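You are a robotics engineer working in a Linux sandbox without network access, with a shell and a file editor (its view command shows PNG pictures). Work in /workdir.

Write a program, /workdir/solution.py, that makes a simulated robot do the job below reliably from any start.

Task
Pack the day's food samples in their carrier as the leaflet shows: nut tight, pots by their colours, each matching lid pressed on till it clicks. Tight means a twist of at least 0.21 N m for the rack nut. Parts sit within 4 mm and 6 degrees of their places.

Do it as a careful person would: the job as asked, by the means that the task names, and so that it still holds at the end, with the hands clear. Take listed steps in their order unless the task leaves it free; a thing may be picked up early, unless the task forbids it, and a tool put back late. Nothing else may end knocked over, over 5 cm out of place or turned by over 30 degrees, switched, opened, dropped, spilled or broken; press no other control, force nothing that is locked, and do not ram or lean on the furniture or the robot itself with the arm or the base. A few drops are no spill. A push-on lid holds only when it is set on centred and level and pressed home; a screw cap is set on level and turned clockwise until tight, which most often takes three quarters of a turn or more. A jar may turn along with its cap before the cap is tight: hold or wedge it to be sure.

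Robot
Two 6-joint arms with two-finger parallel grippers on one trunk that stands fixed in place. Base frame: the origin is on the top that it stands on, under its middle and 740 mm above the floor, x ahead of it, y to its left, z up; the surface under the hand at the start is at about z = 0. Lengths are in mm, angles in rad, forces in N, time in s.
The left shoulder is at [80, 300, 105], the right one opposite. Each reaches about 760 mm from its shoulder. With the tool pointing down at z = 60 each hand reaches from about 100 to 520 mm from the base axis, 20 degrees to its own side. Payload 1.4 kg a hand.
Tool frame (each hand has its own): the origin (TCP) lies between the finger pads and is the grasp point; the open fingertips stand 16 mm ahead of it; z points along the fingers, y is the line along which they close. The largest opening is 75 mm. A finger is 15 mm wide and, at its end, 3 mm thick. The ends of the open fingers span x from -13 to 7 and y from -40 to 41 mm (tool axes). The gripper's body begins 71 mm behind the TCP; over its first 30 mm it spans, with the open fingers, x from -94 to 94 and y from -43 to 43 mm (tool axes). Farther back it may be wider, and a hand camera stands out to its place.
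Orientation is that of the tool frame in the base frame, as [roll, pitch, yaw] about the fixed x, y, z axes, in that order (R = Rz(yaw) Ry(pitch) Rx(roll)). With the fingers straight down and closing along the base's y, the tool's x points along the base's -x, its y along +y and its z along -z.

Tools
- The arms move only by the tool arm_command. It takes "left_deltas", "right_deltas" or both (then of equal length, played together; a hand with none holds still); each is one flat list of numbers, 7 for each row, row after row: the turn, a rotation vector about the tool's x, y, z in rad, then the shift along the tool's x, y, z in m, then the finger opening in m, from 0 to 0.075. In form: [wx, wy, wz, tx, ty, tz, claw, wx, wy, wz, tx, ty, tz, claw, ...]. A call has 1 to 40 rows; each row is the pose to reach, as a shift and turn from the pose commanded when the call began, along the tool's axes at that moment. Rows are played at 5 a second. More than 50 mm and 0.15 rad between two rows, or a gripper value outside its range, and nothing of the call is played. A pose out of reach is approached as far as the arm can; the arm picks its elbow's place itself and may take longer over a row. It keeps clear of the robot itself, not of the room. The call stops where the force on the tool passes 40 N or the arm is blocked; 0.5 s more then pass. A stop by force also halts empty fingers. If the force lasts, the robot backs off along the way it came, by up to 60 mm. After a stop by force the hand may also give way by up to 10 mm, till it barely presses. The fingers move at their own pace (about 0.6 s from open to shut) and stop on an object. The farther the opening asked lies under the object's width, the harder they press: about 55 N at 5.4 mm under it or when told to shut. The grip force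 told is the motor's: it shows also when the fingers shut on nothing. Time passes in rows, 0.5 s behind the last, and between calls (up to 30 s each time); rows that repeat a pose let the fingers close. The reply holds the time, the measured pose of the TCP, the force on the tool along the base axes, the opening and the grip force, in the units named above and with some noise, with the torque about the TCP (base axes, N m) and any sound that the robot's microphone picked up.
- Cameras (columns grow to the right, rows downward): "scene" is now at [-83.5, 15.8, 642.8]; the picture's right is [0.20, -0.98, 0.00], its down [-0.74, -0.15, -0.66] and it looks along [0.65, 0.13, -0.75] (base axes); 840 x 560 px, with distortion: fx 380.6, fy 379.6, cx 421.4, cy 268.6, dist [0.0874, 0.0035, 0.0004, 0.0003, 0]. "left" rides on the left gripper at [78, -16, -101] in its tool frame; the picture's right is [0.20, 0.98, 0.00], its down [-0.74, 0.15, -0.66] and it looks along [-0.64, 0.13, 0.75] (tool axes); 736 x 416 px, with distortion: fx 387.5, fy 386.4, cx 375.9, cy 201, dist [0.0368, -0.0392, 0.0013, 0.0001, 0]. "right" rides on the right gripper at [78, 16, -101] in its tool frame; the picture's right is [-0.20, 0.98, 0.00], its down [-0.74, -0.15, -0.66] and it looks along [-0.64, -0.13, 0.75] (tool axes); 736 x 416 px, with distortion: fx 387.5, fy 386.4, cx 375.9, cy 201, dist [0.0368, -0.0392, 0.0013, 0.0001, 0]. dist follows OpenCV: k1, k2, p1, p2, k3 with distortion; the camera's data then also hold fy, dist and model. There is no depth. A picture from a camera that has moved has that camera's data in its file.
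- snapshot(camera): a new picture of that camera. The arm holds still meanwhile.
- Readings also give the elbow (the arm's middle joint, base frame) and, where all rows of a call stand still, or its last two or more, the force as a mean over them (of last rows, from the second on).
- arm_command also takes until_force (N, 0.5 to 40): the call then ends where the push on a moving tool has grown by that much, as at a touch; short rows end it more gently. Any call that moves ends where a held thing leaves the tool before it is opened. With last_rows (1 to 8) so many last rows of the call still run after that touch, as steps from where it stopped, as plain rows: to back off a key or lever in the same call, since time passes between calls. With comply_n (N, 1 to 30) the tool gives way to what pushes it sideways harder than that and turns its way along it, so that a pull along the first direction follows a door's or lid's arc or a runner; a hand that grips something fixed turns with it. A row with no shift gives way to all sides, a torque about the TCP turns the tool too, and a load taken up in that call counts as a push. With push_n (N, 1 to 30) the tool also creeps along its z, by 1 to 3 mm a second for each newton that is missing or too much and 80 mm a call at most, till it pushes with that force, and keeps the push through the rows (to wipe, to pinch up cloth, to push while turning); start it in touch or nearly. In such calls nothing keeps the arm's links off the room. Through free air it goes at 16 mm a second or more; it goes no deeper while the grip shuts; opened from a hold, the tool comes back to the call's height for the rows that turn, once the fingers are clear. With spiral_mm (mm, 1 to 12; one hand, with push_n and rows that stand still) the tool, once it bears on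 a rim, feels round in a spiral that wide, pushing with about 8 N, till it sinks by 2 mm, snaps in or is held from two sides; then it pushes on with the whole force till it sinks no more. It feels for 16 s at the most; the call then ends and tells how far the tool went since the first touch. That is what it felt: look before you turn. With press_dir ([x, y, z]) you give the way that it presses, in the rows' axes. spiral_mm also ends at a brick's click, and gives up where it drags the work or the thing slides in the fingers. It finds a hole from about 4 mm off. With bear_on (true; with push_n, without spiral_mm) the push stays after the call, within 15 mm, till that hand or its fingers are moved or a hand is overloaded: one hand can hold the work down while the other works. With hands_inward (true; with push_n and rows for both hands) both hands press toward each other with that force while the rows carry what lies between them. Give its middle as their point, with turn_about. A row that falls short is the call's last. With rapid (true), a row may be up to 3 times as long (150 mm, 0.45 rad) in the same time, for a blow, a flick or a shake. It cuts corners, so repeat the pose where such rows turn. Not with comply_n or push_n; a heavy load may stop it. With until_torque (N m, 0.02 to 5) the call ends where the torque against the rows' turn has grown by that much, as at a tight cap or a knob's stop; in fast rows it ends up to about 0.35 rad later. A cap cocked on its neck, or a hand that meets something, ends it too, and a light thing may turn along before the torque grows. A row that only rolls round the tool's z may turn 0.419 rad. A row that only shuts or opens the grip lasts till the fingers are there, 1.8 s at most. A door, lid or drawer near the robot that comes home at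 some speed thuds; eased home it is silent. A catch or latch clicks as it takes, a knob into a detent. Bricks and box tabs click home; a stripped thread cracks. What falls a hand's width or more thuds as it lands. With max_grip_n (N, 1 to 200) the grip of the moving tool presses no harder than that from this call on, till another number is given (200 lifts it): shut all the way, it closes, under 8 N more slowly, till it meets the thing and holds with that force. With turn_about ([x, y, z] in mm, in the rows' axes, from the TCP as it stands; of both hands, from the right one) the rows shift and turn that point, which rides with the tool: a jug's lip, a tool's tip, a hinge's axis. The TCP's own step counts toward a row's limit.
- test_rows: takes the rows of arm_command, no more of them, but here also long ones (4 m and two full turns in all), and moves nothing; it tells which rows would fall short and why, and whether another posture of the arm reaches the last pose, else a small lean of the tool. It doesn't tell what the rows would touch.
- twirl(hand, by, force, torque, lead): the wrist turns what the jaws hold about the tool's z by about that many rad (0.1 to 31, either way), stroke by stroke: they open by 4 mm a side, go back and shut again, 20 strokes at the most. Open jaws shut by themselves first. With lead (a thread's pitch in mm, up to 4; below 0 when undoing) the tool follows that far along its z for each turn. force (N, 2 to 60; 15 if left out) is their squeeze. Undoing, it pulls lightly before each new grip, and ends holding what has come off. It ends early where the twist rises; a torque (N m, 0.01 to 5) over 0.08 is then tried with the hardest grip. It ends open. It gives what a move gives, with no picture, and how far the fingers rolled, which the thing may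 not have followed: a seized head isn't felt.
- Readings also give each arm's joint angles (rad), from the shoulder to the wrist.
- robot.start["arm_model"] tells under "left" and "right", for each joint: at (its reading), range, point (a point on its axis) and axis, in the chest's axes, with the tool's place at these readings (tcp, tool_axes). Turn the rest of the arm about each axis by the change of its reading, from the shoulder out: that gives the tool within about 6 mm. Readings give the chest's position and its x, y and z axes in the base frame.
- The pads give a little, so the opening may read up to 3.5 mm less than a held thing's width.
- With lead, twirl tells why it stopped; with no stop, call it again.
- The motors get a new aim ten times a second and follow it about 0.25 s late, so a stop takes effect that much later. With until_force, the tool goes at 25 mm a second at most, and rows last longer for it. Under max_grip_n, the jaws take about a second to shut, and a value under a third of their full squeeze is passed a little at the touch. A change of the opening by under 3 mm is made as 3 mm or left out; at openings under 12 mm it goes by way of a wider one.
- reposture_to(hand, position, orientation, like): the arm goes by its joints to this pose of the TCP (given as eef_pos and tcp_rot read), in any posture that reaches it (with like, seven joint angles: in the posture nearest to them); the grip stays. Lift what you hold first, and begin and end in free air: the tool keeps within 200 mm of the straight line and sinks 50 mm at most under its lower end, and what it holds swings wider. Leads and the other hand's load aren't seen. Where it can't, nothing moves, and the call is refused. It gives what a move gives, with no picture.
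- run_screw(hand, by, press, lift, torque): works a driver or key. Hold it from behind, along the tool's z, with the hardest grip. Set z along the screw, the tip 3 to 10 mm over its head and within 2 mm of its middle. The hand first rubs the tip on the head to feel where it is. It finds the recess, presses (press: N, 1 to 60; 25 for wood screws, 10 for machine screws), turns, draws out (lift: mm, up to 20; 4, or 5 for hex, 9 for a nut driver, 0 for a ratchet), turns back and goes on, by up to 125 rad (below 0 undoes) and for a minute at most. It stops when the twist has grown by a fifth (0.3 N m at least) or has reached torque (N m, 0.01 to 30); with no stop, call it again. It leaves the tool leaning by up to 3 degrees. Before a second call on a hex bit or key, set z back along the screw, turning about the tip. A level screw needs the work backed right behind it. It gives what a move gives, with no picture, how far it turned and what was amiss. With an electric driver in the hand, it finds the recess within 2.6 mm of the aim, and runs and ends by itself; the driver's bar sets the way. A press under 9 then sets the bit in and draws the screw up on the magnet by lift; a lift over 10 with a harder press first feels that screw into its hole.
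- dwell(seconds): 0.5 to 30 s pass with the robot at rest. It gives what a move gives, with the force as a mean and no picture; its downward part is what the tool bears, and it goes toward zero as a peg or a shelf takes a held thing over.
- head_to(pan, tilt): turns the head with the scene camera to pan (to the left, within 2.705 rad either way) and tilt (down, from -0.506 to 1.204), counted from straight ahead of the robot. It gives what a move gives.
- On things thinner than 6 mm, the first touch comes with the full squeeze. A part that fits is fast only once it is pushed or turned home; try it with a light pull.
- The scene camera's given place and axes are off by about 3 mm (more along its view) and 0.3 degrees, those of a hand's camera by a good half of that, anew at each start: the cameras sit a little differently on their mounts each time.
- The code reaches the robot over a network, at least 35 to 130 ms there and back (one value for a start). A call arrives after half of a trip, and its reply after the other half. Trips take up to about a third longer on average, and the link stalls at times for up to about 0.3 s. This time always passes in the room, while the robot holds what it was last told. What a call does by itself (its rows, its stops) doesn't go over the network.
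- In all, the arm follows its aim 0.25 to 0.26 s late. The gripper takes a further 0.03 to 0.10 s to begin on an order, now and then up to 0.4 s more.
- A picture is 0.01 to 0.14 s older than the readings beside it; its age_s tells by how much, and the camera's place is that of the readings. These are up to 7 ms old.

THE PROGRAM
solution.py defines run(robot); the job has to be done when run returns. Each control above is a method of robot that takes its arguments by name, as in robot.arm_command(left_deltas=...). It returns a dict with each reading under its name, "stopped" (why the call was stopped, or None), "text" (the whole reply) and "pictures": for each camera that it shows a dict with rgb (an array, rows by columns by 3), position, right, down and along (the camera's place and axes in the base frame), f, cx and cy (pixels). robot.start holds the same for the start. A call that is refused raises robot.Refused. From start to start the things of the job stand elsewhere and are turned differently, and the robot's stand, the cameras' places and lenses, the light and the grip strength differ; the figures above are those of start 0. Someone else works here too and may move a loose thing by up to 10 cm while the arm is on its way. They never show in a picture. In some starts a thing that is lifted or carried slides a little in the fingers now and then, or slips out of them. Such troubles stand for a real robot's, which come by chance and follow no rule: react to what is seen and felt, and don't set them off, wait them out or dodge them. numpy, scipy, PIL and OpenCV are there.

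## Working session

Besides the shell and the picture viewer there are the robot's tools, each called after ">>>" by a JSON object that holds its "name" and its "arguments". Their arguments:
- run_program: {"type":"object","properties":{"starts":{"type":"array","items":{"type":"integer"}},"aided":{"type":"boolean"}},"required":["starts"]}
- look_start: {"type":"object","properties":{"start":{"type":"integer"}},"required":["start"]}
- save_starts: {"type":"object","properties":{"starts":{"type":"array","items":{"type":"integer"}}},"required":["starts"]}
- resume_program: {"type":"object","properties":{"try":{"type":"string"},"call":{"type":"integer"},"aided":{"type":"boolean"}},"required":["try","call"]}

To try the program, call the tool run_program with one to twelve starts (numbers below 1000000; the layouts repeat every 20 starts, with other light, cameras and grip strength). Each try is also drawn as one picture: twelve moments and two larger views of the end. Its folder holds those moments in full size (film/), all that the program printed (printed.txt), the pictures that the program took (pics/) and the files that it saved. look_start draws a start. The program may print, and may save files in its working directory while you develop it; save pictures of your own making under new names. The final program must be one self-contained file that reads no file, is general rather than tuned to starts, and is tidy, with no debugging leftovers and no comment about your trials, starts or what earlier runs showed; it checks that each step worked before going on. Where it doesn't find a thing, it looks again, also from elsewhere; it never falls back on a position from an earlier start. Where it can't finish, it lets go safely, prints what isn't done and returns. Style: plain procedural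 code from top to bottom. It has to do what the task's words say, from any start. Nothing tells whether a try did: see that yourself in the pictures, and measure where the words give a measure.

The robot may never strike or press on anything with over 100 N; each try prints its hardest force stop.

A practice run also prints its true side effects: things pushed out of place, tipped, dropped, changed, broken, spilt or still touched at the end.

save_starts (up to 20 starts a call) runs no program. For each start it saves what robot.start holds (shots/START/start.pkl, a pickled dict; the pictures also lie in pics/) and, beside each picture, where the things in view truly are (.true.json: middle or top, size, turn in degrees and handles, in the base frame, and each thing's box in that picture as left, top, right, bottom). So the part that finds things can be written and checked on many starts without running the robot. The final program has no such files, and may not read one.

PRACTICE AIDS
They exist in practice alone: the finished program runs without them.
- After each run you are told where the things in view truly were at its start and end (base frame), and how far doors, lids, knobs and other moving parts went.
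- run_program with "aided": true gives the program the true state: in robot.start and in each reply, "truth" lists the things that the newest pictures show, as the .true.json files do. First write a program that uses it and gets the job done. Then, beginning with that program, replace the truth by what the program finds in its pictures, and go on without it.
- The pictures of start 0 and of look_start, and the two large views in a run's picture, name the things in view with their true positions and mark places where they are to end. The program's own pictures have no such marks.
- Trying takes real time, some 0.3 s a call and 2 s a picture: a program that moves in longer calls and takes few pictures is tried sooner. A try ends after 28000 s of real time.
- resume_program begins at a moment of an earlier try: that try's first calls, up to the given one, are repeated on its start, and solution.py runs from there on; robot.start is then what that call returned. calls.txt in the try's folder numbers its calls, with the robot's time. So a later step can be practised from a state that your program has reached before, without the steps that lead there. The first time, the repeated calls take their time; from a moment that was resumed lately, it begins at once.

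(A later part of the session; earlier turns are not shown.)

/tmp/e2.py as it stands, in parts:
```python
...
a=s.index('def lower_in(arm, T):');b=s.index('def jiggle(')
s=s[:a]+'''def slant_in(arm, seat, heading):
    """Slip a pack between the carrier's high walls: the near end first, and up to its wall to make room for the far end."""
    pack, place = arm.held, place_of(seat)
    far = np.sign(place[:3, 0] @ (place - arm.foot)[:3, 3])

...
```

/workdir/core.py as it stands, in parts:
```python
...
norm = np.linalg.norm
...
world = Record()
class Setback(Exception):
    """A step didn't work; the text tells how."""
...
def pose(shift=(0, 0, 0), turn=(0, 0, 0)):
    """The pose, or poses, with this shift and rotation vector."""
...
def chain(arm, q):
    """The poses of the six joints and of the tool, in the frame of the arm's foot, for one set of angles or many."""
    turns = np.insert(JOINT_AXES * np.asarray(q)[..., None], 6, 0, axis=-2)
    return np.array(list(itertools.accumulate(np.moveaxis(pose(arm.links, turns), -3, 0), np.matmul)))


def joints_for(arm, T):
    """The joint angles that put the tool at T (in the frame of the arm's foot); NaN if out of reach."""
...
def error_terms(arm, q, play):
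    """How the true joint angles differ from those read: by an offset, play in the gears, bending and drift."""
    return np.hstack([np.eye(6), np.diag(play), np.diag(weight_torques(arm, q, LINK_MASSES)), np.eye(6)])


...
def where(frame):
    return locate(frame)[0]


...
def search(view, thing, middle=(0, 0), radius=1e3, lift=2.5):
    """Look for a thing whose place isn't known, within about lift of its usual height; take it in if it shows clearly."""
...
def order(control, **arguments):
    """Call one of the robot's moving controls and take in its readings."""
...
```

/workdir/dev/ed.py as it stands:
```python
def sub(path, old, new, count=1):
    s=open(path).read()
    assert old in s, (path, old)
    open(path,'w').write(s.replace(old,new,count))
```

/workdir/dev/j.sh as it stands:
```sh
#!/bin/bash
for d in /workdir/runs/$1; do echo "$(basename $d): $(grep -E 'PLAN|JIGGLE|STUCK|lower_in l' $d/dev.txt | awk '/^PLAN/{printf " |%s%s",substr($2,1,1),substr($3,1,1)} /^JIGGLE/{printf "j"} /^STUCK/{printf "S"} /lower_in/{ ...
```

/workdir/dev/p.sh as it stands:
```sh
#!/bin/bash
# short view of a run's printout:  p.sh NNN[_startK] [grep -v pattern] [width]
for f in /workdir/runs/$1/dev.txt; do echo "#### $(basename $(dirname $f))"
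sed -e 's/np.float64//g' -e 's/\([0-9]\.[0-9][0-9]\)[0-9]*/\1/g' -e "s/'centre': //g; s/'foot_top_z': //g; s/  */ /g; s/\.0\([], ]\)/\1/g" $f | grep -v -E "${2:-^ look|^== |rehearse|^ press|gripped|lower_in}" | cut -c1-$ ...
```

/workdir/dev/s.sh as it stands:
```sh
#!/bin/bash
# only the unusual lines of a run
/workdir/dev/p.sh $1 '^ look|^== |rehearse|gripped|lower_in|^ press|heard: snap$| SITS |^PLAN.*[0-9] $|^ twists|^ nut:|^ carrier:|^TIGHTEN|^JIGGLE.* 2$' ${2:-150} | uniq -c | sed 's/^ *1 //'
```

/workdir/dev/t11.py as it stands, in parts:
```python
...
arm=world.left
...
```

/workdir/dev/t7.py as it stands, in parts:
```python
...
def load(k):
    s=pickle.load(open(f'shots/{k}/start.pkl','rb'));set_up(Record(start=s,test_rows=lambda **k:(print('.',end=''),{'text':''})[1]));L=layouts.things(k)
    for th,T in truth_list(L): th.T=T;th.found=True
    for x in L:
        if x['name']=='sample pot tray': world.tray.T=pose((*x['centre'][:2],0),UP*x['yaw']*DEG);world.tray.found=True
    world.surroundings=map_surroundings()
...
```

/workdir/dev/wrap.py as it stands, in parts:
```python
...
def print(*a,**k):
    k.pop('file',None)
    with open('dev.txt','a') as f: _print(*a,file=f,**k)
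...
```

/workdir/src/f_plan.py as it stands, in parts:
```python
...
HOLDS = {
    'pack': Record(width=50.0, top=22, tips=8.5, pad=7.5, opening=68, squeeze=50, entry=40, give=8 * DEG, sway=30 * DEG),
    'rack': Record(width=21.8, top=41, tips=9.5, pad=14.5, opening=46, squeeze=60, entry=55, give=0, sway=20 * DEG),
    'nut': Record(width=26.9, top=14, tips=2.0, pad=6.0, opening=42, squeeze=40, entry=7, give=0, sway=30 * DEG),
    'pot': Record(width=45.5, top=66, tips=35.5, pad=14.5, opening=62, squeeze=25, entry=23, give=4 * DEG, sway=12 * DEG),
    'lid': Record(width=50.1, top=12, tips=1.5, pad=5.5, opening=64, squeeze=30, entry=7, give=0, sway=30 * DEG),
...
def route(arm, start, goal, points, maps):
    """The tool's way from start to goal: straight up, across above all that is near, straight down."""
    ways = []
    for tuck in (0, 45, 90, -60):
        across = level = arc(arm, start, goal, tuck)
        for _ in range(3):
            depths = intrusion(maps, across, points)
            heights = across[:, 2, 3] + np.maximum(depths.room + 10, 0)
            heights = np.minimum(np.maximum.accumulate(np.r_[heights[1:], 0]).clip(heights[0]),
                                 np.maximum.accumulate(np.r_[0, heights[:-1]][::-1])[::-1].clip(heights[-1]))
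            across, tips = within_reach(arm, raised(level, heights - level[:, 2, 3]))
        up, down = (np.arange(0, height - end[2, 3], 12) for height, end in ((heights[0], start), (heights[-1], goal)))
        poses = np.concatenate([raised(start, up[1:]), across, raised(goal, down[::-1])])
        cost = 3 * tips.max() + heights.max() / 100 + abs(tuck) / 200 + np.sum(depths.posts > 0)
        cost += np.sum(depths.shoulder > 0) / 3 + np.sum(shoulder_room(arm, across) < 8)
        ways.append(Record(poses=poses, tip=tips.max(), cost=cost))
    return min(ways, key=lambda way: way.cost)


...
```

```bash
cd /workdir; dev/s.sh '029*'; dev/j.sh '029*'; grep -h slanted runs/029*/dev.txt | cut -c25-42 | paste - - - - - -; grep -h -A1 twists runs/029*/dev.txt | cut -c1-200
```

```text
#### 029_start34
FIND blue pot
 blue pot: true [211, -216] z[4, 70] yaw -94 tilt 0 est [ 208.9 -216.6 4.2] yaw 145.2
 [76 arm_command t=205] stopped in row 9 (left hand): the held thing left the tool; the commanded pose is now the measured one | stopped in row 9 (lef
stopped in row 9 (left hand): the held thing left the tool; the commanded pose is now the measured one
the cold pack 2 slipped out
FIND cold pack 2
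 cold pack 2: true [232, 246] z[4, 26] yaw -89 tilt 0 est [231. 246.7 3.6] yaw 90.7
The carrier is packed.
END calls 444 t 1140.3 cpu 98
#### 029_start35
JIGGLE cold pack 1 4
JIGGLE cold pack 2 4
PLAN green lid right open 64 lean 0 shift -0 z18 pick r393 h 76 put r277 h -6 cost 6.7 tip 0 top 42 RELAY
 placed [1.3 1.1 1.4] tilt 1.1 NOT SEATED green lid: true [306, -176] z[4, 16] yaw -143 tilt 0
The carrier is packed.
END calls 462 t 1189.4 cpu 97
#### 029_start36
The carrier is packed.
END calls 420 t 1066 cpu 82
#### 029_start37
JIGGLE red lid 4
STUCK red lid
 red lid: true [304, 64] z[96, 110] yaw -78 tilt 1 est [310. 62.2 96.8] yaw 165.6
The carrier is packed.
END calls 435 t 1077.4 cpu 86
#### 029_start38
The carrier is packed.
END calls 415 t 1024.4 cpu 80
#### 029_start59
JIGGLE cold pack 1 4
PLAN cold pack 2 left open 57 lean -25 shift 34 z26 pick r131 h -47 put r203 h -57 cost 10.7 tip 0 top 75 RELAY
 [78 arm_command t=228] stopped in row 7 (left hand): the held thing left the tool; the commanded pose is now the measured one | stopped in row 7 (lef
stopped in row 7 (left hand): the held thing left the tool; the commanded pose is now the measured one
the cold pack 2 slipped out
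FIND cold pack 2
 cold pack 2: true [161, 224] z[4, 26] yaw -89 tilt 0 est [166.3 226.8 3.8] yaw 90.6
The carrier is packed.
END calls 437 t 1133 cpu 97
029_start34:  |cp |cp |cp |rl(36)j |nr |rp |gp(22)j |bp |yp |rl |gl |yl |bl
029_start35:  |cp(33)j(39)j |cp(10)j(10)j |rl(54)j(40)j |nr(6)j |gp |rp |yp |bp |rl |yl |bl |gl |gl
029_start36:  |cp |cp |rl |nr |rp |gp |bp |yp |rl |gl |bl |yl
029_start37:  |cp |cp |rl(41)j |nr |rp |gp |bp |yp |rl(6)j(6)j(5)S |gl |bl |yl
029_start38:  |cp |cp |rl(36)j |nl |rp |gp |bp |yp |rl |gl |bl |yl
029_start59:  |cp(11)j(10)j |cp |cp |rl |nr |gp |rp |yp |bp |gl |rl |yl |bl
[ 0.3  0.3 22.5] F	[ 1.8  2.  20.8] F	[-0.6 -1.  32.6] F	[-1.7 -0.3 23.9] F	[-0.8 -1.7 21.3] F	[ 1.2 -0.1 21.7] F
[ 1.8  1.4 21.8] F	[ 1.5 -0.2 20.8] F	[ 1.   0.3 22.1] F	[ 1.1 -0.1 21.3] F	[-1.2 -1.1 22.6] F	[-0.9 -0.9 21.7] F
  twists [0.06, 0.1, 0.06, 0.07, 0.04, 0.03, 0.06, 0.07, 0.06, 0.08, 0.0, 0.04, -0.02, 0.02, 0.01, 0.01, 0.03, 0.02, 0.0, -0.01, 0.04, 0.07, 0.05, 0.06, 0.01, 0.03, 0.11, 0.38, 0.37, 0.46] z 91.0 True
    nut: true [303.0, 17.0] z[91.0, 105.0] yaw -130.0 tilt 0 est [302.3  16.3  90.9] yaw 143.2
--
  twists [0.02, 0.04, 0.1, 0.0, 0.01, 0.05, 0.05, 0.04, 0.04, 0.05, 0.07, 0.07, 0.01, 0.05, 0.05, 0.08, 0.03, 0.08, 0.05, 0.06, 0.07, 0.04, 0.04, 0.0, 0.06, 0.07, 0.16, 0.41, 0.39] z 90.9 True
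    nut: true [381.0, 19.0] z[91.0, 105.0] yaw -141.0 tilt 0 est [381.5  21.7  91. ] yaw 121.0
--
  twists [0.09, 0.03, 0.05, 0.06, 0.08, 0.06, 0.11, 0.01, 0.11, 0.02, 0.05, -0.03, 0.0, -0.05, 0.02, 0.03, 0.04, 0.0, 0.03, 0.01, 0.07, 0.09, 0.06, 0.05, 0.0, 0.0, 0.07, 0.26, 0.42, 0.14, 0.72] z 91.1
    nut: true [233.0, 27.0] z[91.0, 105.0] yaw -115.0 tilt 0 est [233.4  28.3  90.9] yaw 159.4
--
  twists [0.06, 0.1, 0.04, 0.11, 0.1, 0.0, 0.08, 0.1, 0.04, 0.07, 0.06, 0.07, 0.07, 0.1, 0.0, 0.05, 0.07, 0.06, 0.03, 0.06, 0.08, 0.04, 0.02, 0.03, 0.04, 0.04, 0.03, 0.11, 0.39, 0.63] z 90.8 True
    nut: true [263.0, 18.0] z[91.0, 105.0] yaw -124.0 tilt 0 est [267.6  16.7  90.7] yaw 149.0
--
  twists [0.03, 0.05, 0.09, -0.01, 0.11, 0.09, 0.08, 0.12, 0.0, 0.06, 0.1, 0.08, 0.08, 0.09, 0.06, 0.04, 0.07, 0.05, 0.04, 0.0, 0.03, 0.1, 0.13, 0.09, 0.07, 0.04, 0.1, 0.28, 0.34, 0.56] z 91.0 True
    nut: true [269.0, 25.0] z[91.0, 105.0] yaw -168.0 tilt 0 est [265.2  24.4  90.9] yaw 171.7
--
  twists [0.01, 0.08, 0.07, 0.06, 0.03, 0.08, 0.03, 0.06, 0.05, 0.04, 0.01, 0.0, 0.06, 0.03, 0.04, 0.05, 0.08, 0.02, 0.05, 0.04, 0.06, 0.04, 0.06, 0.07, 0.07, 0.02, 0.05, 0.31, 0.38, 0.53] z 90.8 True
    nut: true [255.0, -27.0] z[91.0, 105.0] yaw -163.0 tilt 0 est [259.6 -24.3  90.7] yaw 94.3
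```

```bash
cd /workdir && cat > dev/acc.py <<'E'
import sys,glob,pickle,numpy as np
C={'lentil':(-1,1),'omelette':(1,1),'salad':(-1,-1),'custard':(1,-1)}
out={'pack':[],'pot':[],'rack':[]}
for d in sorted(sum([glob.glob('/workdir/runs/'+p) for p in sys.argv[1:]],[])):
    try: log=pickle.load(open(d+'/log.pkl','rb'))
    except Exception: continue
    last={}
    for l in log:
        t=l[3].get('truth') or []
        if sum(x['name']=='cold pack' for x in t)==2: last['packs']=[x for x in t if x['name']=='cold pack']
        for x in t: last[x['name']]=x
    if 'sample carrier' not in last: continue
    c=last['sample carrier'];a=np.radians(c['yaw']);R=np.array([[np.cos(a),np.sin(a)],[-np.sin(a),np.cos(a)]])
    loc=lambda x:R@(np.array(x['centre'][:2])-c['centre'][:2])
    for x in last.get('packs',[]):
        p=loc(x);p[1]-=40*np.sign(p[1])
        if abs(p).max()<10: out['pack'].append((*p,(x['yaw']-c['yaw']+90)%180-90))
    for f,(i,j) in C.items():
        p=loc(last[f+' sample pot'])-(i*46,j*40)
        if abs(p).max()<10: out['pot'].append((*p,last[f+' sample pot']['tilt']))
    p=loc(last['pot rack'])
    if abs(p).max()<10: out['rack'].append((*p,0))
np.set_printoptions(precision=1,suppress=True,linewidth=200)
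for k,v in out.items():
    v=np.array(v);print(k,len(v),'sd',v.std(0),'max',abs(v).max(0),'worst',np.sort(np.hypot(v[:,0],v[:,1]))[-6:])
E
python3 dev/acc.py '02[4-9]*'; grep -h "slipped out" runs/02[2-9]*/dev.txt | sed 's/ [12] / /' | sort | uniq -c; grep -l "slipped out" runs/02[2-9]*/dev.txt | cut -d/ -f2 | tr '\n' ' '; echo; grep -h "left the tool" runs/02[2-9]*/dev.txt | grep '\[' | cut -c1-60
```

```text
pack 57 sd [1.  0.8 0.3] max [2.6 2.  1. ] worst [2.1 2.1 2.2 2.2 2.4 3.3]
pot 80 sd [1.  0.8 0. ] max [2.4 2.6 0. ] worst [2.1 2.2 2.2 2.4 2.5 2.9]
rack 28 sd [0.8 0.5 0. ] max [1.1 1.  0. ] worst [1.  1.  1.  1.  1.  1.4]
      4 the cold pack slipped out
      1 the yellow pot slipped out
024_start1 028_start39 028_start6 029_start34 029_start59 
   [390 arm_command t=896] stopped in row 7 (right hand): th
   [230 arm_command t=673] stopped in row 7 (left hand): the
   [245 arm_command t=709] stopped in row 7 (left hand): the
   [275 arm_command t=777] stopped in row 1 (left hand): the
   [51 arm_command t=175] stopped in row 20 (left hand): the
   [77 arm_command t=226] stopped in row 6 (left hand): the 
   [76 arm_command t=205] stopped in row 9 (left hand): the 
   [78 arm_command t=228] stopped in row 7 (left hand): the 
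```

```bash
cd /workdir && cat > /tmp/r8.py <<'E'
import sys,re,glob; sys.path.insert(0,'/workdir/dev'); sys.path.insert(0,'/workdir')
from t1 import *
np.set_printoptions(precision=0,suppress=True,linewidth=220)
for d in sorted(glob.glob('/workdir/runs/02[2-9]*')):
    try: log={l[0]:l for l in pickle.load(open(d+'/log.pkl','rb'))}
    except Exception: continue
    for n,l in log.items():
        if 'left the tool' in str(l[3].get('stopped')):
            try: st=pickle.load(open(d+'/state_%03d.pkl'%(n-1),'rb'))
            except Exception: print(d[14:],n,'no state',l[3]['stopped'][:30]);continue
            vars(world).clear();vars(world).update(st);arm=[a for a in world.arms if a.held][0]
            rows=np.array(l[2][arm.name+'_deltas']).reshape(-1,7);T=chain(arm,arm.command)[6]@pose(rows[:,3:6]*1e3,rows[:,:3]);q=joints_for(arm,T)
            P=where(arm.parent)@chain(arm,q+error_terms(arm,arm.q,arm.play)@arm.errors)[6]@arm.held.T;P0=where(arm.held)
            r=int(re.search(r'row (\d+)',l[3]['stopped']).group(1))
            print(d[14:],n,arm.held.name,'row',r,'w0',arm.width,'w',l[3][arm.name+'_width'],'F',l[3][arm.name+'_force'],'grasp',arm.plan.grasp[:3,3])
            print('    rise',(P[:r+1,2,3]-P0[2,3])[-12:],'way',norm(P[:r+1,:2,3]-P0[:2,3],axis=1)[-12:])
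E
python3 /tmp/r8.py
```

```text
024_start1 390 yellow pot row 7 w0 43.6 w 15.0 F [-0.3, 0.4, 0.1] grasp [-0.  0. 52.]
    rise [19. 31. 43. 50. 46. 46. 46. 46.] way [ 4.  3.  3.  2. 13. 19. 25. 31.]
024_start4 230 no state stopped in row 7 (left hand): 
024_start4 245 no state stopped in row 7 (left hand): 
024_start4 275 no state stopped in row 1 (left hand): 
028_start39 51 cold pack 1 row 20 w0 49.5 w 0.0 F [-1.0, 1.1, 0.3] grasp [24.  0. 25.]
    rise [ 63.  63.  63.  63.  63.  63.  63.  63.  66.  75.  95. 115.] way [ 55.  63.  72.  81.  90. 100. 110. 120. 130. 140. 146. 150.]
028_start6 77 cold pack 2 row 6 w0 49.3 w 0.7 F [-0.2, 0.0, -1.1] grasp [24.  0. 25.]
    rise [17. 16. 19. 22. 24. 27. 30.] way [ 4. 10. 17. 22. 29. 36. 43.]
029_start34 76 cold pack 2 row 9 w0 49.6 w 0.0 F [-0.6, 0.7, 0.4] grasp [24.  0. 25.]
    rise [18. 17. 21. 24. 27. 56. 60. 59. 59. 60.] way [ 5. 11. 20. 29. 39. 47. 57. 74. 85. 96.]
029_start59 78 cold pack 2 row 7 w0 49.8 w 0.0 F [-0.8, 0.4, 0.2] grasp [34.  0. 26.]
    rise [16. 28. 39. 48. 60. 71. 68. 68.] way [ 5.  5.  5. 16. 29. 42. 60. 73.]
```

```bash
cd /workdir && python3 - <<'E'
import sys; sys.path.insert(0,'/workdir/dev')
from ed import sub
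sub('/workdir/src/f_plan.py','np.maximum(depths.room + 10, 0)','np.maximum(depths.room + 14, 0)')
E
cat > dev/x14.py <<'E'

_KINDS=open('/workdir/dev/n.txt').read().split()
_rng=np.random.default_rng();_dropped=set();_travel=travel;_rows_for=rows_for
def travel(arm,goal):
    global rows_for
    th=arm.held
    if th is None or th.name in _dropped or th.kind not in _KINDS: return _travel(arm,goal)
    _dropped.add(th.name);k=int(_rng.choice([5,6,7,8,10,13,16,19]))
    def rf(arm,commands):
        r=np.array(_rows_for(arm,commands)[arm.name+'_deltas']).reshape(-1,7)[:k+2];r[k-1:,6]=min(.075,(HOLDS[th.kind].width+8)/1e3)
        order(world.robot.arm_command,**{arm.name+'_deltas':r.ravel().tolist()})
        order(world.robot.arm_command,**{arm.name+'_deltas':[0,0,0,0,0,0,0]*5})
        arm.command,arm.tracked=arm.q.copy(),False
        print('DROP',th.name,'row',k,'of',len(commands),'at',where(th)[:3,3].round())
        raise Setback('dropped')
    rows_for=rf
    try: _travel(arm,goal)
    finally: rows_for=_rows_for
E
echo "nut lid" > dev/n.txt; dev/mk.sh dev/x14.py
```

```text
(no output)
```

>>> {"name": "run_program", "arguments": {"starts": [41,42,45,47], "aided": true}}

```text
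start 41: the program ran to its end; ended at 2406 s after 948 calls; force stops 0; side effects: none; picture: runs/030_start41/film.png
truly, at the start (base frame, mm): sample carrier middle [279.0, 32.0, 53.0], turned -84.0 degrees; cold pack middle [171.0, 272.0, 15.0], turned -90.0 degrees; cold pack middle [243.0, 272.0, 15.0], turned -90.0 degrees; pot rack middle [353.0, 271.0, 33.0], turned -90.0 degrees; lentil sample pot middle [333.0, -289.0, 37.0], turned -88.0 degrees; omelette sample pot middle [200.0, -215.0, 37.0], turned -88.0 degrees; salad sample pot middle [330.0, -209.0, 37.0], turned -88.0 degrees; custard sample pot middle [203.0, -295.0, 37.0], turned -88.0 degrees; rack nut middle [212.0, -159.0, 11.0], turned 38.0 degrees; red pot lid middle [291.0, -143.0, 10.0], turned 170.0 degrees; blue pot lid middle [397.0, -156.0, 10.0], turned -88.0 degrees; green pot lid middle [420.0, -254.0, 10.0], turned 82.0 degrees; yellow pot lid middle [267.0, -257.0, 10.0], turned -88.0 degrees; cold pack tray middle [283.0, 271.0, 6.0], turned -90.0 degrees; sample pot tray middle [305.0, -220.0, 5.0], turned -88.0 degrees; teal t-shirt middle [407.0, 509.0, 48.0], its own corners (two of the hem, then the upper outer ends) [[416.0, 415.0, 8.0], [389.0, 519.0, 6.0], [536.0, 428.0, 16.0], [348.0, 440.0, 5.0]], the middle of its top edge [440.0, 619.0, 9.0], 12% lying open
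truly, at the end (base frame, mm): sample carrier middle [278.0, 32.0, 53.0], turned -84.0 degrees; cold pack middle [239.0, 28.0, 21.0], turned -84.0 degrees; cold pack middle [319.0, 37.0, 21.0], turned 97.0 degrees; pot rack middle [278.0, 31.0, 71.0], turned -84.0 degrees; lentil sample pot middle [313.0, 82.0, 65.0], turned 53.0 degrees; omelette sample pot middle [322.0, -10.0, 65.0], turned -113.0 degrees; salad sample pot middle [233.0, 72.0, 65.0], turned -9.0 degrees; custard sample pot middle [243.0, -18.0, 65.0], turned -15.0 degrees; rack nut middle [278.0, 32.0, 98.0], turned 107.0 degrees; red pot lid middle [313.0, 82.0, 97.0], turned -173.0 degrees; blue pot lid middle [290.0, -222.0, 10.0], turned -167.0 degrees; green pot lid middle [233.0, 72.0, 97.0], turned -157.0 degrees; yellow pot lid middle [243.0, -18.0, 97.0], turned -1.0 degrees; red napkin middle [273.0, -495.0, 25.0], its own corners [[220.0, -403.0, 6.0], [220.0, -548.0, 7.0], [300.0, -587.0, 49.0], [334.0, -407.0, 6.0]], 35% lying open; cane basket middle [245.0, -478.0, 20.0], turned -90.0 degrees; teal t-shirt middle [407.0, 509.0, 48.0], its own corners (two of the hem, then the upper outer ends) [[416.0, 415.0, 8.0], [389.0, 519.0, 6.0], [536.0, 428.0, 16.0], [348.0, 440.0, 5.0]], the middle of its top edge [440.0, 619.0, 9.0], 12% lying open

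start 42: the program ran to its end; ended at 1277 s after 398 calls; force stops 0; side effects: none; picture: runs/030_start42/film.png
truly, at the start (base frame, mm): sample carrier middle [363.0, 102.0, 53.0], turned -3.0 degrees; cold pack middle [246.0, 349.0, 15.0], turned -83.0 degrees; cold pack middle [318.0, 357.0, 15.0], turned -83.0 degrees; pot rack middle [427.0, 370.0, 33.0], turned -83.0 degrees; lentil sample pot middle [375.0, -205.0, 37.0], turned -91.0 degrees; omelette sample pot middle [246.0, -122.0, 37.0], turned -91.0 degrees; salad sample pot middle [376.0, -125.0, 37.0], turned -91.0 degrees; custard sample pot middle [245.0, -201.0, 37.0], turned -91.0 degrees; rack nut middle [248.0, -57.0, 11.0], turned -91.0 degrees; red pot lid middle [312.0, -83.0, 10.0], turned -91.0 degrees; blue pot lid middle [470.0, -59.0, 10.0], turned -128.0 degrees; green pot lid middle [444.0, -206.0, 10.0], turned -91.0 degrees; yellow pot lid middle [310.0, -168.0, 10.0], turned -91.0 degrees; cold pack tray middle [358.0, 362.0, 6.0], turned -83.0 degrees; red napkin middle [323.0, -395.0, 25.0], its own corners [[270.0, -303.0, 6.0], [270.0, -448.0, 7.0], [350.0, -487.0, 49.0], [384.0, -307.0, 6.0]], 35% lying open; cane basket middle [295.0, -378.0, 20.0], turned -90.0 degrees
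truly, at the end (base frame, mm): sample carrier middle [363.0, 102.0, 53.0], turned -3.0 degrees; cold pack middle [360.0, 62.0, 21.0], turned -3.0 degrees; cold pack middle [365.0, 140.0, 21.0], turned 177.0 degrees; pot rack middle [363.0, 102.0, 71.0], turned 177.0 degrees; lentil sample pot middle [375.0, -205.0, 37.0], turned -91.0 degrees; omelette sample pot middle [246.0, -122.0, 37.0], turned -91.0 degrees; salad sample pot middle [376.0, -125.0, 37.0], turned -91.0 degrees; custard sample pot middle [245.0, -201.0, 37.0], turned -91.0 degrees; rack nut middle [360.0, 69.0, 62.0], turned 36.0 degrees; red pot lid middle [312.0, -83.0, 10.0], turned -91.0 degrees; blue pot lid middle [470.0, -59.0, 10.0], turned -128.0 degrees; green pot lid middle [445.0, -206.0, 10.0], turned -91.0 degrees; yellow pot lid middle [310.0, -168.0, 10.0], turned -91.0 degrees; red napkin middle [323.0, -395.0, 25.0], its own corners [[270.0, -303.0, 6.0], [270.0, -448.0, 7.0], [350.0, -487.0, 49.0], [384.0, -307.0, 6.0]], 35% lying open; cane basket middle [295.0, -378.0, 20.0], turned -90.0 degrees; cold pack tray middle [358.0, 362.0, 6.0], turned -83.0 degrees

start 45: the program ran to its end; ended at 667 s after 231 calls; force stops 1, the hardest at 53 N; side effects: none; picture: runs/030_start45/film.png
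truly, at the start (base frame, mm): sample carrier middle [258.0, 10.0, 53.0], turned -96.0 degrees; cold pack middle [186.0, 266.0, 15.0], turned -94.0 degrees; cold pack middle [258.0, 261.0, 15.0], turned -94.0 degrees; pot rack middle [367.0, 254.0, 33.0], turned -94.0 degrees; lentil sample pot middle [340.0, -300.0, 37.0], turned -90.0 degrees; omelette sample pot middle [210.0, -220.0, 37.0], turned -90.0 degrees; salad sample pot middle [340.0, -220.0, 37.0], turned -90.0 degrees; custard sample pot middle [210.0, -300.0, 37.0], turned -90.0 degrees; rack nut middle [210.0, -155.0, 11.0], turned -90.0 degrees; red pot lid middle [275.0, -180.0, 10.0], turned -90.0 degrees; blue pot lid middle [410.0, -170.0, 10.0], turned -90.0 degrees; green pot lid middle [410.0, -300.0, 10.0], turned -90.0 degrees; yellow pot lid middle [275.0, -265.0, 10.0], turned -90.0 degrees; cold pack tray middle [298.0, 259.0, 6.0], turned -94.0 degrees; sample pot tray middle [315.0, -230.0, 5.0], turned -90.0 degrees; teal t-shirt middle [407.0, 509.0, 48.0], its own corners (two of the hem, then the upper outer ends) [[416.0, 415.0, 8.0], [389.0, 519.0, 6.0], [536.0, 428.0, 16.0], [348.0, 440.0, 5.0]], the middle of its top edge [440.0, 619.0, 9.0], 12% lying open
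truly, at the end (base frame, mm): sample carrier middle [258.0, 10.0, 53.0], turned -96.0 degrees; cold pack middle [218.0, 14.0, 21.0], turned -96.0 degrees; cold pack middle [298.0, 5.0, 21.0], turned -96.0 degrees; pot rack middle [257.0, 10.0, 71.0], turned -96.0 degrees; lentil sample pot middle [340.0, -300.0, 37.0], turned -90.0 degrees; omelette sample pot middle [210.0, -220.0, 37.0], turned -90.0 degrees; salad sample pot middle [340.0, -220.0, 37.0], turned -90.0 degrees; custard sample pot middle [210.0, -300.0, 37.0], turned -90.0 degrees; rack nut middle [242.0, -113.0, 14.0], turned -87.0 degrees; red pot lid middle [275.0, -180.0, 10.0], turned -90.0 degrees; blue pot lid middle [410.0, -170.0, 10.0], turned -90.0 degrees; green pot lid middle [410.0, -300.0, 10.0], turned -90.0 degrees; yellow pot lid middle [275.0, -265.0, 10.0], turned -90.0 degrees; red napkin middle [273.0, -495.0, 25.0], its own corners [[220.0, -403.0, 6.0], [220.0, -548.0, 7.0], [300.0, -587.0, 49.0], [334.0, -407.0, 6.0]], 35% lying open; cane basket middle [245.0, -478.0, 20.0], turned -90.0 degrees; teal t-shirt middle [399.0, 515.0, 44.0], its own corners (two of the hem, then the upper outer ends) [[414.0, 414.0, 7.0], [388.0, 520.0, 6.0], [540.0, 434.0, 16.0], [347.0, 439.0, 5.0]], the middle of its top edge [440.0, 620.0, 9.0], 13% lying open

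start 47: the program ran to its end; ended at 1432 s after 557 calls; force stops 0; side effects: none; picture: runs/030_start47/film.png
truly, at the start (base frame, mm): sample carrier middle [338.0, -22.0, 53.0], turned -10.0 degrees; cold pack middle [229.0, 218.0, 15.0], turned -89.0 degrees; cold pack middle [301.0, 219.0, 15.0], turned -89.0 degrees; pot rack middle [411.0, 220.0, 33.0], turned -89.0 degrees; lentil sample pot middle [374.0, -348.0, 37.0], turned -90.0 degrees; omelette sample pot middle [244.0, -269.0, 37.0], turned -90.0 degrees; salad sample pot middle [374.0, -268.0, 37.0], turned -90.0 degrees; custard sample pot middle [244.0, -349.0, 37.0], turned -90.0 degrees; rack nut middle [252.0, -186.0, 11.0], turned -117.0 degrees; red pot lid middle [309.0, -228.0, 10.0], turned -90.0 degrees; blue pot lid middle [413.0, -199.0, 10.0], turned 173.0 degrees; green pot lid middle [459.0, -339.0, 10.0], turned 127.0 degrees; yellow pot lid middle [309.0, -313.0, 10.0], turned -90.0 degrees; sample pot tray middle [349.0, -278.0, 5.0], turned -90.0 degrees; cold pack tray middle [341.0, 219.0, 6.0], turned -89.0 degrees; teal t-shirt middle [457.0, 459.0, 48.0], its own corners (two of the hem, then the upper outer ends) [[466.0, 365.0, 8.0], [439.0, 469.0, 6.0], [586.0, 378.0, 16.0], [398.0, 390.0, 5.0]], the middle of its top edge [490.0, 569.0, 9.0], 12% lying open
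truly, at the end (base frame, mm): sample carrier middle [337.0, -23.0, 53.0], turned -10.0 degrees; cold pack middle [332.0, -61.0, 21.0], turned 170.0 degrees; cold pack middle [344.0, 15.0, 21.0], turned -10.0 degrees; pot rack middle [337.0, -22.0, 71.0], turned 170.0 degrees; lentil sample pot middle [299.0, 24.0, 65.0], turned 9.0 degrees; omelette sample pot middle [390.0, 9.0, 65.0], turned -61.0 degrees; salad sample pot middle [285.0, -55.0, 65.0], turned -60.0 degrees; custard sample pot middle [375.0, -70.0, 65.0], turned -87.0 degrees; rack nut middle [337.0, -23.0, 98.0], turned 129.0 degrees; red pot lid middle [299.0, 24.0, 97.0], turned -26.0 degrees; blue pot lid middle [390.0, 9.0, 97.0], turned -75.0 degrees; green pot lid middle [285.0, -55.0, 97.0], turned -44.0 degrees; yellow pot lid middle [375.0, -70.0, 97.0], turned -16.0 degrees; cane basket middle [295.0, -528.0, 20.0], turned -90.0 degrees; red napkin middle [323.0, -545.0, 25.0], its own corners [[270.0, -453.0, 6.0], [270.0, -598.0, 7.0], [350.0, -637.0, 49.0], [384.0, -457.0, 6.0]], 35% lying open; teal t-shirt middle [457.0, 459.0, 48.0], its own corners (two of the hem, then the upper outer ends) [[466.0, 365.0, 8.0], [439.0, 469.0, 6.0], [586.0, 378.0, 16.0], [398.0, 390.0, 5.0]], the middle of its top edge [490.0, 569.0, 9.0], 12% lying open
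```

```bash
cd /workdir && dev/s.sh '030*' 130 | grep -v -E '^dropped|slipped out|^FIND|Traceback' | awk '!s[$0]++' | head -90
```

```text
#### 030_start41
DROP nut row 8 of 22 at [253. -81. 85.]
the nut has swung in the fingers
 placed [147.1 -44.8 -90. ] tilt 18.2 NOT SEATED nut: true [250, -121] z[2, 29] yaw 33 tilt 21
 [284 arm_command t=822] stopped in row 6 (right hand): the held thing left the tool; the commanded pose is now the measured one |
stopped in row 6 (right hand): the held thing left the tool; the commanded pose is now the measured one
 red pot: true [340, -296] z[4, 70] yaw -90 tilt 0 est [ 336.8 -294.1 3.5] yaw 145.7
DROP red lid row 7 of 25 at [318. -87. 111.]
 red lid: true [324, -120] z[4, 26] yaw 178 tilt 11 est [ 324.5 -119.9 3.8] yaw 164.3
DROP green lid row 5 of 37 at [ 423. -228. 46.]
 green lid: true [423, -253] z[4, 16] yaw 82 tilt 0 est [ 421. -252.4 3.6] yaw 154.1
DROP blue lid row 10 of 23 at [358. -68. 112.]
 blue lid: true [388, -82] z[1, 27] yaw 108 tilt 165 est [389.3 -81.7 4. ] yaw 170.3
the blue lid has gone
 blue lid: true [388, -82] z[1, 27] yaw 108 tilt 165 est [389.5 -81.6 3.7] yaw 169.9
 blue lid: true [388, -82] z[1, 27] yaw 108 tilt 165 est [388.6 -80.6 4.5] yaw 171.3
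JIGGLE blue lid 4
STUCK blue lid
 blue lid: true [322, -13] z[98, 111] yaw 121 tilt 179 est [319.2 -9.2 97.4] yaw -174.6
 blue lid: true [322, -11] z[98, 111] yaw 122 tilt 179 est [319.5 -8.5 97.1] yaw -174.5
 blue lid: true [322, -14] z[98, 111] yaw 118 tilt 179 est [318.8 -8.9 96.9] yaw -174.8
the blue lid will not go home
 blue lid: true [389, -85] z[9, 27] yaw 103 tilt 174 est [385.9 -78.3 12.2] yaw 171.7
 placed [-99. -10.8 -88.4] tilt 10.1 NOT SEATED blue lid: true [388, -83] z[-1, 23] yaw 102 tilt 168
 blue lid: true [321, -10] z[98, 110] yaw -32 tilt 179 est [320.1 -9.1 98.6] yaw 33.8
 blue lid: true [322, -10] z[98, 111] yaw -32 tilt 179 est [321. -9. 99.2] yaw 33.5
 blue lid: true [323, -10] z[98, 111] yaw -32 tilt 179 est [322. -9.4 99.2] yaw 33.0
 placed [-100. -5.7 -85.1] tilt 11.1 NOT SEATED blue lid: true [388, -85] z[-1, 24] yaw 103 tilt 167
 blue lid: true [323, -10] z[98, 111] yaw 113 tilt 179 est [321.6 -8.2 98.3] yaw 170.2
 blue lid: true [324, -11] z[98, 111] yaw 113 tilt 178 est [322.2 -8.7 99. ] yaw 170.6
 blue lid: true [324, -11] z[98, 111] yaw 112 tilt 179 est [321.9 -9. 98.3] yaw 169.7
 placed [-100.1 -4.1 -85.2] tilt 13.3 NOT SEATED blue lid: true [388, -86] z[-2, 24] yaw 109 tilt 167
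DROP yellow lid row 10 of 30 at [ 288. -177. 67.]
 yellow lid: true [293, -221] z[4, 16] yaw -81 tilt 0 est [ 290.2 -219.4 4.1] yaw 150.2
 blue lid: true [388, -86] z[-2, 24] yaw 109 tilt 167 est [387.6 -84.8 3.8] yaw 171.0
 blue lid: true [323, -9] z[98, 110] yaw 64 tilt 180 est [323.7 -6.1 97. ] yaw 127.6
 blue lid: true [324, -8] z[98, 111] yaw 64 tilt 179 est [323.8 -4.6 97.2] yaw 127.8
 blue lid: true [323, -9] z[98, 110] yaw 64 tilt 180 est [323.8 -6. 97.1] yaw 127.6
 placed [-99.4 -6.1 -87.9] tilt 12.3 NOT SEATED blue lid: true [387, -87] z[-2, 24] yaw 108 tilt 167
 blue lid: true [321, -10] z[98, 111] yaw 122 tilt 179 est [319. -9. 98.3] yaw -177.7
the blue lid has swung in the fingers
 blue lid: true [386, -87] z[7, 23] yaw 107 tilt 176 est [384.8 -85.5 9.5] yaw 170.2
 placed [-99.9 -5.1 -84. ] tilt 12.3 NOT SEATED blue lid: true [387, -86] z[-2, 24] yaw 107 tilt 167
PLAN blue lid right open 64 lean -5 shift 1 z18 pick r391 h-104 put r244 h -4 cost 5.8 tip 0 top 91 RELAY
 placed [1.2 1. 4.1] tilt 0.5 NOT SEATED blue lid: true [291, -220] z[4, 16] yaw -168 tilt 180
 blue lid: true [321, -10] z[98, 110] yaw -176 tilt 179 est [319.6 -8.8 97.2] yaw -112.7
 blue lid: true [321, -10] z[98, 111] yaw -175 tilt 179 est [320. -8.7 97.5] yaw -112.7
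 blue lid: true [321, -11] z[98, 111] yaw -175 tilt 179 est [319.3 -8.9 96.9] yaw -112.7
 placed [-149.5 154.5 -86.1] tilt 0.1 NOT SEATED blue lid: true [292, -222] z[5, 18] yaw -167 tilt 179
 blue lid: true [322, -9] z[98, 111] yaw 154 tilt 179 est [320. -7.7 97.6] yaw -142.9
 blue lid: true [321, -10] z[98, 111] yaw 155 tilt 178 est [319.4 -8.5 98.2] yaw -142.6
 blue lid: true [321, -11] z[98, 111] yaw 155 tilt 179 est [318.8 -8.8 98. ] yaw -142.4
 placed [-149. 157.3 -85.4] tilt 0.3 NOT SEATED blue lid: true [290, -222] z[4, 16] yaw -167 tilt 180
Not done: the lids
END calls 948 t 2406.1 cpu 239
#### 030_start42
JIGGLE cold pack 2 4
DROP nut row 19 of 24 at [365. 103. 131.]
the nut has gone
PLAN nut right open 42 lean 0 shift -0 z24 pick r255 h 26 put r310 h -21 cost 7.2 tip 0 top 108 RELAY
the nut is nowhere to be seen
Not done: the nut, the pots, the lids
END calls 398 t 1276.5 cpu 231
#### 030_start45
 blue pot: true [210, -220] z[4, 70] yaw -90 tilt 0 est [ 210.9 -219.6 4. ] yaw 145.7
DROP nut row 10 of 21 at [245. -62. 110.]
      2 the hand keeps missing its aim
 [203 arm_command t=574] stopped in row 16 (left hand): the force on the tool passed its limit at 53 N (the readings are from afte
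stopped in row 16 (left hand): the force on the tool passed its limit at 53 N (the readings are from after the stop); the commande
NOTICED ['nut']
the nut has moved
END calls 231 t 667.3 cpu 120
#### 030_start47
SURVEY rack True [419.26 218.53 12.05] {[411, 220, 33], 'yaw': -89, 'tilt': 0, [12, 53]}
SURVEY cold pack 2 True [309.14 217.74 4.05] {[301, 219, 15], 'yaw': -89, 'tilt': 0, [4, 26]}
DROP nut row 7 of 40 at [ 291. -159. 51.]
DROP blue lid row 10 of 24 at [424. -98. 111.]
 blue lid: true [432, -157] z[-1, 27] yaw 171 tilt 16 est [ 440.6 -159.1 4.4] yaw 162.2
 blue lid: true [432, -157] z[-1, 27] yaw 171 tilt 16 est [ 440.7 -158.9 4.4] yaw 162.3
DROP red lid row 5 of 31 at [ 336. -206. 44.]
 red lid: true [316, -226] z[4, 16] yaw -90 tilt 0 est [ 322.3 -228.5 3.9] yaw 150.1
DROP yellow lid row 13 of 29 at [ 375. -197. 87.]
 yellow lid: true [365, -248] z[4, 16] yaw -81 tilt 0 est [ 371.1 -249.9 4.2] yaw 150.5
DROP green lid row 10 of 33 at [ 433. -241. 57.]
 green lid: true [443, -293] z[4, 16] yaw 132 tilt 0 est [ 450.1 -295.7 3.5] yaw 150.5
PLAN blue lid right open 64 lean -15 shift 3 z19 pick r406 h-114 put r259 h -3 cost 7.4 tip 0 top 94 RELAY
 placed [0.6 0.3 1.8] tilt 1.1 NOT SEATED blue lid: true [309, -313] z[4, 16] yaw -103 tilt 0
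The carrier is packed.
END calls 557 t 1431.5 cpu 163
```

```bash
cd /workdir && sed -n '/^DROP nut/,$p' runs/030_start45/dev.txt | grep -v '^==' | sed -E 's/\| (rlid|blid|glid|ylid|rpot|bpot|gpot|ypot|ptray|cp1|cp2)[^|]*//g' | cut -c1-170 | grep -v -E '^  look [0-9]+ (left|right): (carrier|rack)[^n]*$' | head -90
```

```text
DROP nut row 10 of 21 at [245. -62. 110.]
dropped
the nut slipped out
  look 137 scene: carrier 0.89/0.4 0.0,0.0 | rack 0.93/0.8 0.0,0.0 
FIND nut
  look 141 scene: carrier 0.91/0.4 0.0,0.0 | rack 0.92/0.9 0.0,0.0 
  look search scene nut False ['0.60/1.0', '0.57/1.0', '0.53/1.0']
  look search right nut False ['0.38/0.8']
  look search right nut False ['0.43/1.0', '0.34/1.0', '0.33/1.0']
  look search right nut False ['0.36/1.0', '0.29/1.0', '0.28/0.6']
  look search right nut False ['0.41/1.0', '0.37/0.7', '0.36/1.0']
  look search right nut False ['0.54/1.0', '0.36/1.0', '0.36/1.0']
  look search right nut False ['0.51/0.7', '0.45/0.6', '0.35/1.0']
  look search left nut False ['0.58/0.5', '0.50/0.5', '0.48/0.4']
  look search left nut False ['0.58/0.5', '0.48/1.0', '0.44/1.0']
  look search left nut False ['0.49/1.0', '0.30/1.0', '0.25/1.0']
  look search left nut True ['0.65/1.0', '0.61/0.8', '0.59/0.9']
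    nut: true [242.0, -113.0] z[0.0, 27.0] yaw -87.0 tilt 33 est [ 258.9 -376.4    3.9] yaw 91.4
PLAN nut right open 42 lean -5 shift  1 z19 pick r213 h  82 put r369 h 117 cost 1.7 tip 0 top 141 
  look 167 right: rpot 0.83/0.4 0.8,0.1 | !!nut 0.34/1.0 0.0,0.0 
  look search right nut False ['0.40/1.0', '0.39/0.9', '0.37/1.0']
  look 168 scene: carrier 0.91/0.4 0.0,0.0 | rack 0.92/0.9 0.0,0.0 | nut 0.67/0.5 12.1,1.6 
  look search scene nut False ['0.55/0.5', '0.45/1.0', '0.44/1.0']
the nut has gone
  look 170 scene: carrier 0.91/0.4 0.0,0.0 | rack 0.92/0.9 0.0,0.0 
FIND nut
  look 172 scene: carrier 0.92/0.4 0.0,0.0 | rack 0.92/0.9 0.0,0.0 
  look search scene nut True ['0.62/1.0', '0.59/1.0', '0.43/1.0']
    nut: true [242.0, -113.0] z[0.0, 27.0] yaw -87.0 tilt 33 est [571.9  28.    4.2] yaw -176.3
PLAN nut left open 42 lean 35 shift -6 z19 pick r575 h  32 put r341 h   6 cost 4.7 tip 0 top 141 
  look 175 left: 
  look 177 left: 
    rehearse at 20: track [-9.3 -7.  76.8] miss [-9.3 -7.  76.8] rot [-1.5 -4.1 -1.3] trim [ 13.  12.  18. -18.  11. -14.]
  look 179 left: 
    rehearse at 20: track [-9.1 -6.8 75.5] miss [-9.1 -6.8 75.5] rot [-2.4 -3.9 -0.6] trim [ 22.  28.  34. -34.  11. -13.]
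  look 181 left: 
    rehearse at 20: track [-9.2 -6.6 74.5] miss [-9.2 -6.6 74.5] rot [-2.2 -3.9 -0.9] trim [ 29.  40.  40. -40.  12. -16.]
  look 183 left: 
    rehearse at 20: track [-8.8 -6.3 72.8] miss [-8.8 -6.3 72.8] rot [-2.7 -3.7 -0.5] trim [ 34.  40.  40. -40.   9. -14.]
  look 185 left: 
    rehearse at 20: track [-8.7 -5.9 72. ] miss [-8.7 -5.9 72. ] rot [-2.7 -3.6 -0.7] trim [ 38.  40.  40. -40.   6. -13.]
the hand keeps missing its aim
  look 187 scene: carrier 0.76/0.4 0.0,0.0 | rack 0.93/0.9 0.0,0.0 
PLAN nut left open 42 lean 40 shift -7 z18 pick r575 h  47 put r340 h   6 cost 6.7 tip 0 top 141 
  look 189 left: 
  look 191 left: 
    rehearse at 20: track [-11.3 -10.2  69.4] miss [-11.3 -10.2  69.4] rot [-2.7 -2.3 -1.8] trim [ 40.  40.  40. -40. -14. -24.]
  look 193 left: 
    rehearse at 20: track [-11.4 -10.5  71. ] miss [-11.4 -10.5  71. ] rot [-2.2 -2.6 -1. ] trim [ 40.  40.  40. -40. -17. -21.]
  look 195 left: 
    rehearse at 20: track [-11.7 -10.   68.6] miss [-11.7 -10.   68.6] rot [-2.2 -2.7 -1.1] trim [ 40.  40.  40. -40. -20. -21.]
  look 197 left: 
    rehearse at 20: track [-11.3 -10.5  70.6] miss [-11.3 -10.5  70.6] rot [-2.2 -2.7 -1. ] trim [ 40.  40.  40. -40. -22. -19.]
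  look 199 left: 
    rehearse at 20: track [-11.5 -10.4  72. ] miss [-11.5 -10.4  72. ] rot [-2.3 -3.2 -1. ] trim [ 40.  40.  40. -40. -22. -18.]
the hand keeps missing its aim
  look 201 scene: carrier 0.93/0.4 0.0,0.0 | rack 0.94/0.9 0.0,0.0 
PLAN nut left open 42 lean -30 shift  5 z19 pick r577 h-118 put r346 h -99 cost 6.9 tip 0 top 141 
   [203 arm_command t=574] stopped in row 16 (left hand): the force on the tool passed its limit at 53 N (the readings are from after the stop); the commanded pose is now
stopped in row 16 (left hand): the force on the tool passed its limit at 53 N (the readings are from after the stop); the commanded pose is now the measured one
  look 205 scene: carrier 0.94/0.4 0.0,0.0 | rack 0.93/0.9 0.0,0.0 
PLAN nut left open 42 lean 40 shift -7 z18 pick r573 h   2 put r340 h   6 cost 7.5 tip 0 top 141 
  look 209 left: !!nut 0.26/0.6 0.0,0.0
  look search left nut False ['0.45/0.8', '0.44/1.0', '0.37/1.0']
  look 210 scene: carrier 0.75/0.5 0.0,0.0 | rack 0.92/0.9 0.0,0.0 | nut 0.65/1.0 0.0,0.0 
  look search scene nut True ['0.82/0.4', '0.75/1.0', '0.67/0.8']
NOTICED ['nut']
the nut has moved
  look 212 scene: carrier 0.76/0.4 0.0,0.0 | rack 0.90/0.9 0.0,0.0 | nut 0.75/1.0 0.0,0.0 
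PLAN nut left open 42 lean 35 shift -6 z19 pick r601 h  16 put r341 h   6 cost 5.7 tip 0 top 141 
  look 214 left: !!nut 0.30/1.0 0.0,0.0
  look search left nut False ['0.44/1.0', '0.44/0.7', '0.38/1.0']
  look 215 scene: carrier 0.92/0.4 0.0,0.0 | rack 0.92/0.9 0.0,0.0 | nut 0.66/1.0 10.8,3.0 
  look search scene nut True ['0.61/1.0', '0.57/1.0', '0.56/1.0']
NOTICED ['nut']
the nut has moved
  look 217 scene: carrier 0.91/0.4 0.0,0.0 | rack 0.90/0.9 0.0,0.0 | nut 0.67/1.0 0.0,0.0 
PLAN nut right open 42 lean 35 shift -6 z19 pick r590 h -13 put r364 h  27 cost 5.2 tip 0 top 141 
  look 222 right: !!nut 0.41/1.0 0.0,0.0
  look search right nut False ['0.45/0.5', '0.41/1.0', '0.39/1.0']
  look 223 scene: carrier 0.92/0.4 0.0,0.0 | rack 0.95/0.9 0.0,0.0 | nut 0.55/1.0 17.1,1.2 
  look search scene nut True ['0.94/0.3', '0.64/1.0', '0.61/0.7']
NOTICED ['nut']
the nut has moved
  look 225 scene: carrier 0.89/0.4 0.0,0.0 | rack 0.95/0.9 0.0,0.0 | nut 0.66/1.0 0.0,0.0 
PLAN nut right open 42 lean 15 shift -3 z19 pick r489 h  -3 put r367 h  42 cost 2.2 tip 0 top 142 
  look 227 right: !!nut 0.16/1.0 0.0,0.0
  look search right nut False ['0.38/0.6', '0.27/1.0', '0.27/0.9']
  look 228 scene: carrier 0.92/0.4 0.0,0.0 | rack 0.93/0.9 0.0,0.0 | !!nut 0.47/0.9 0.0,0.0 
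  look search scene nut True ['0.69/1.0', '0.57/1.0', '0.55/1.0']
```

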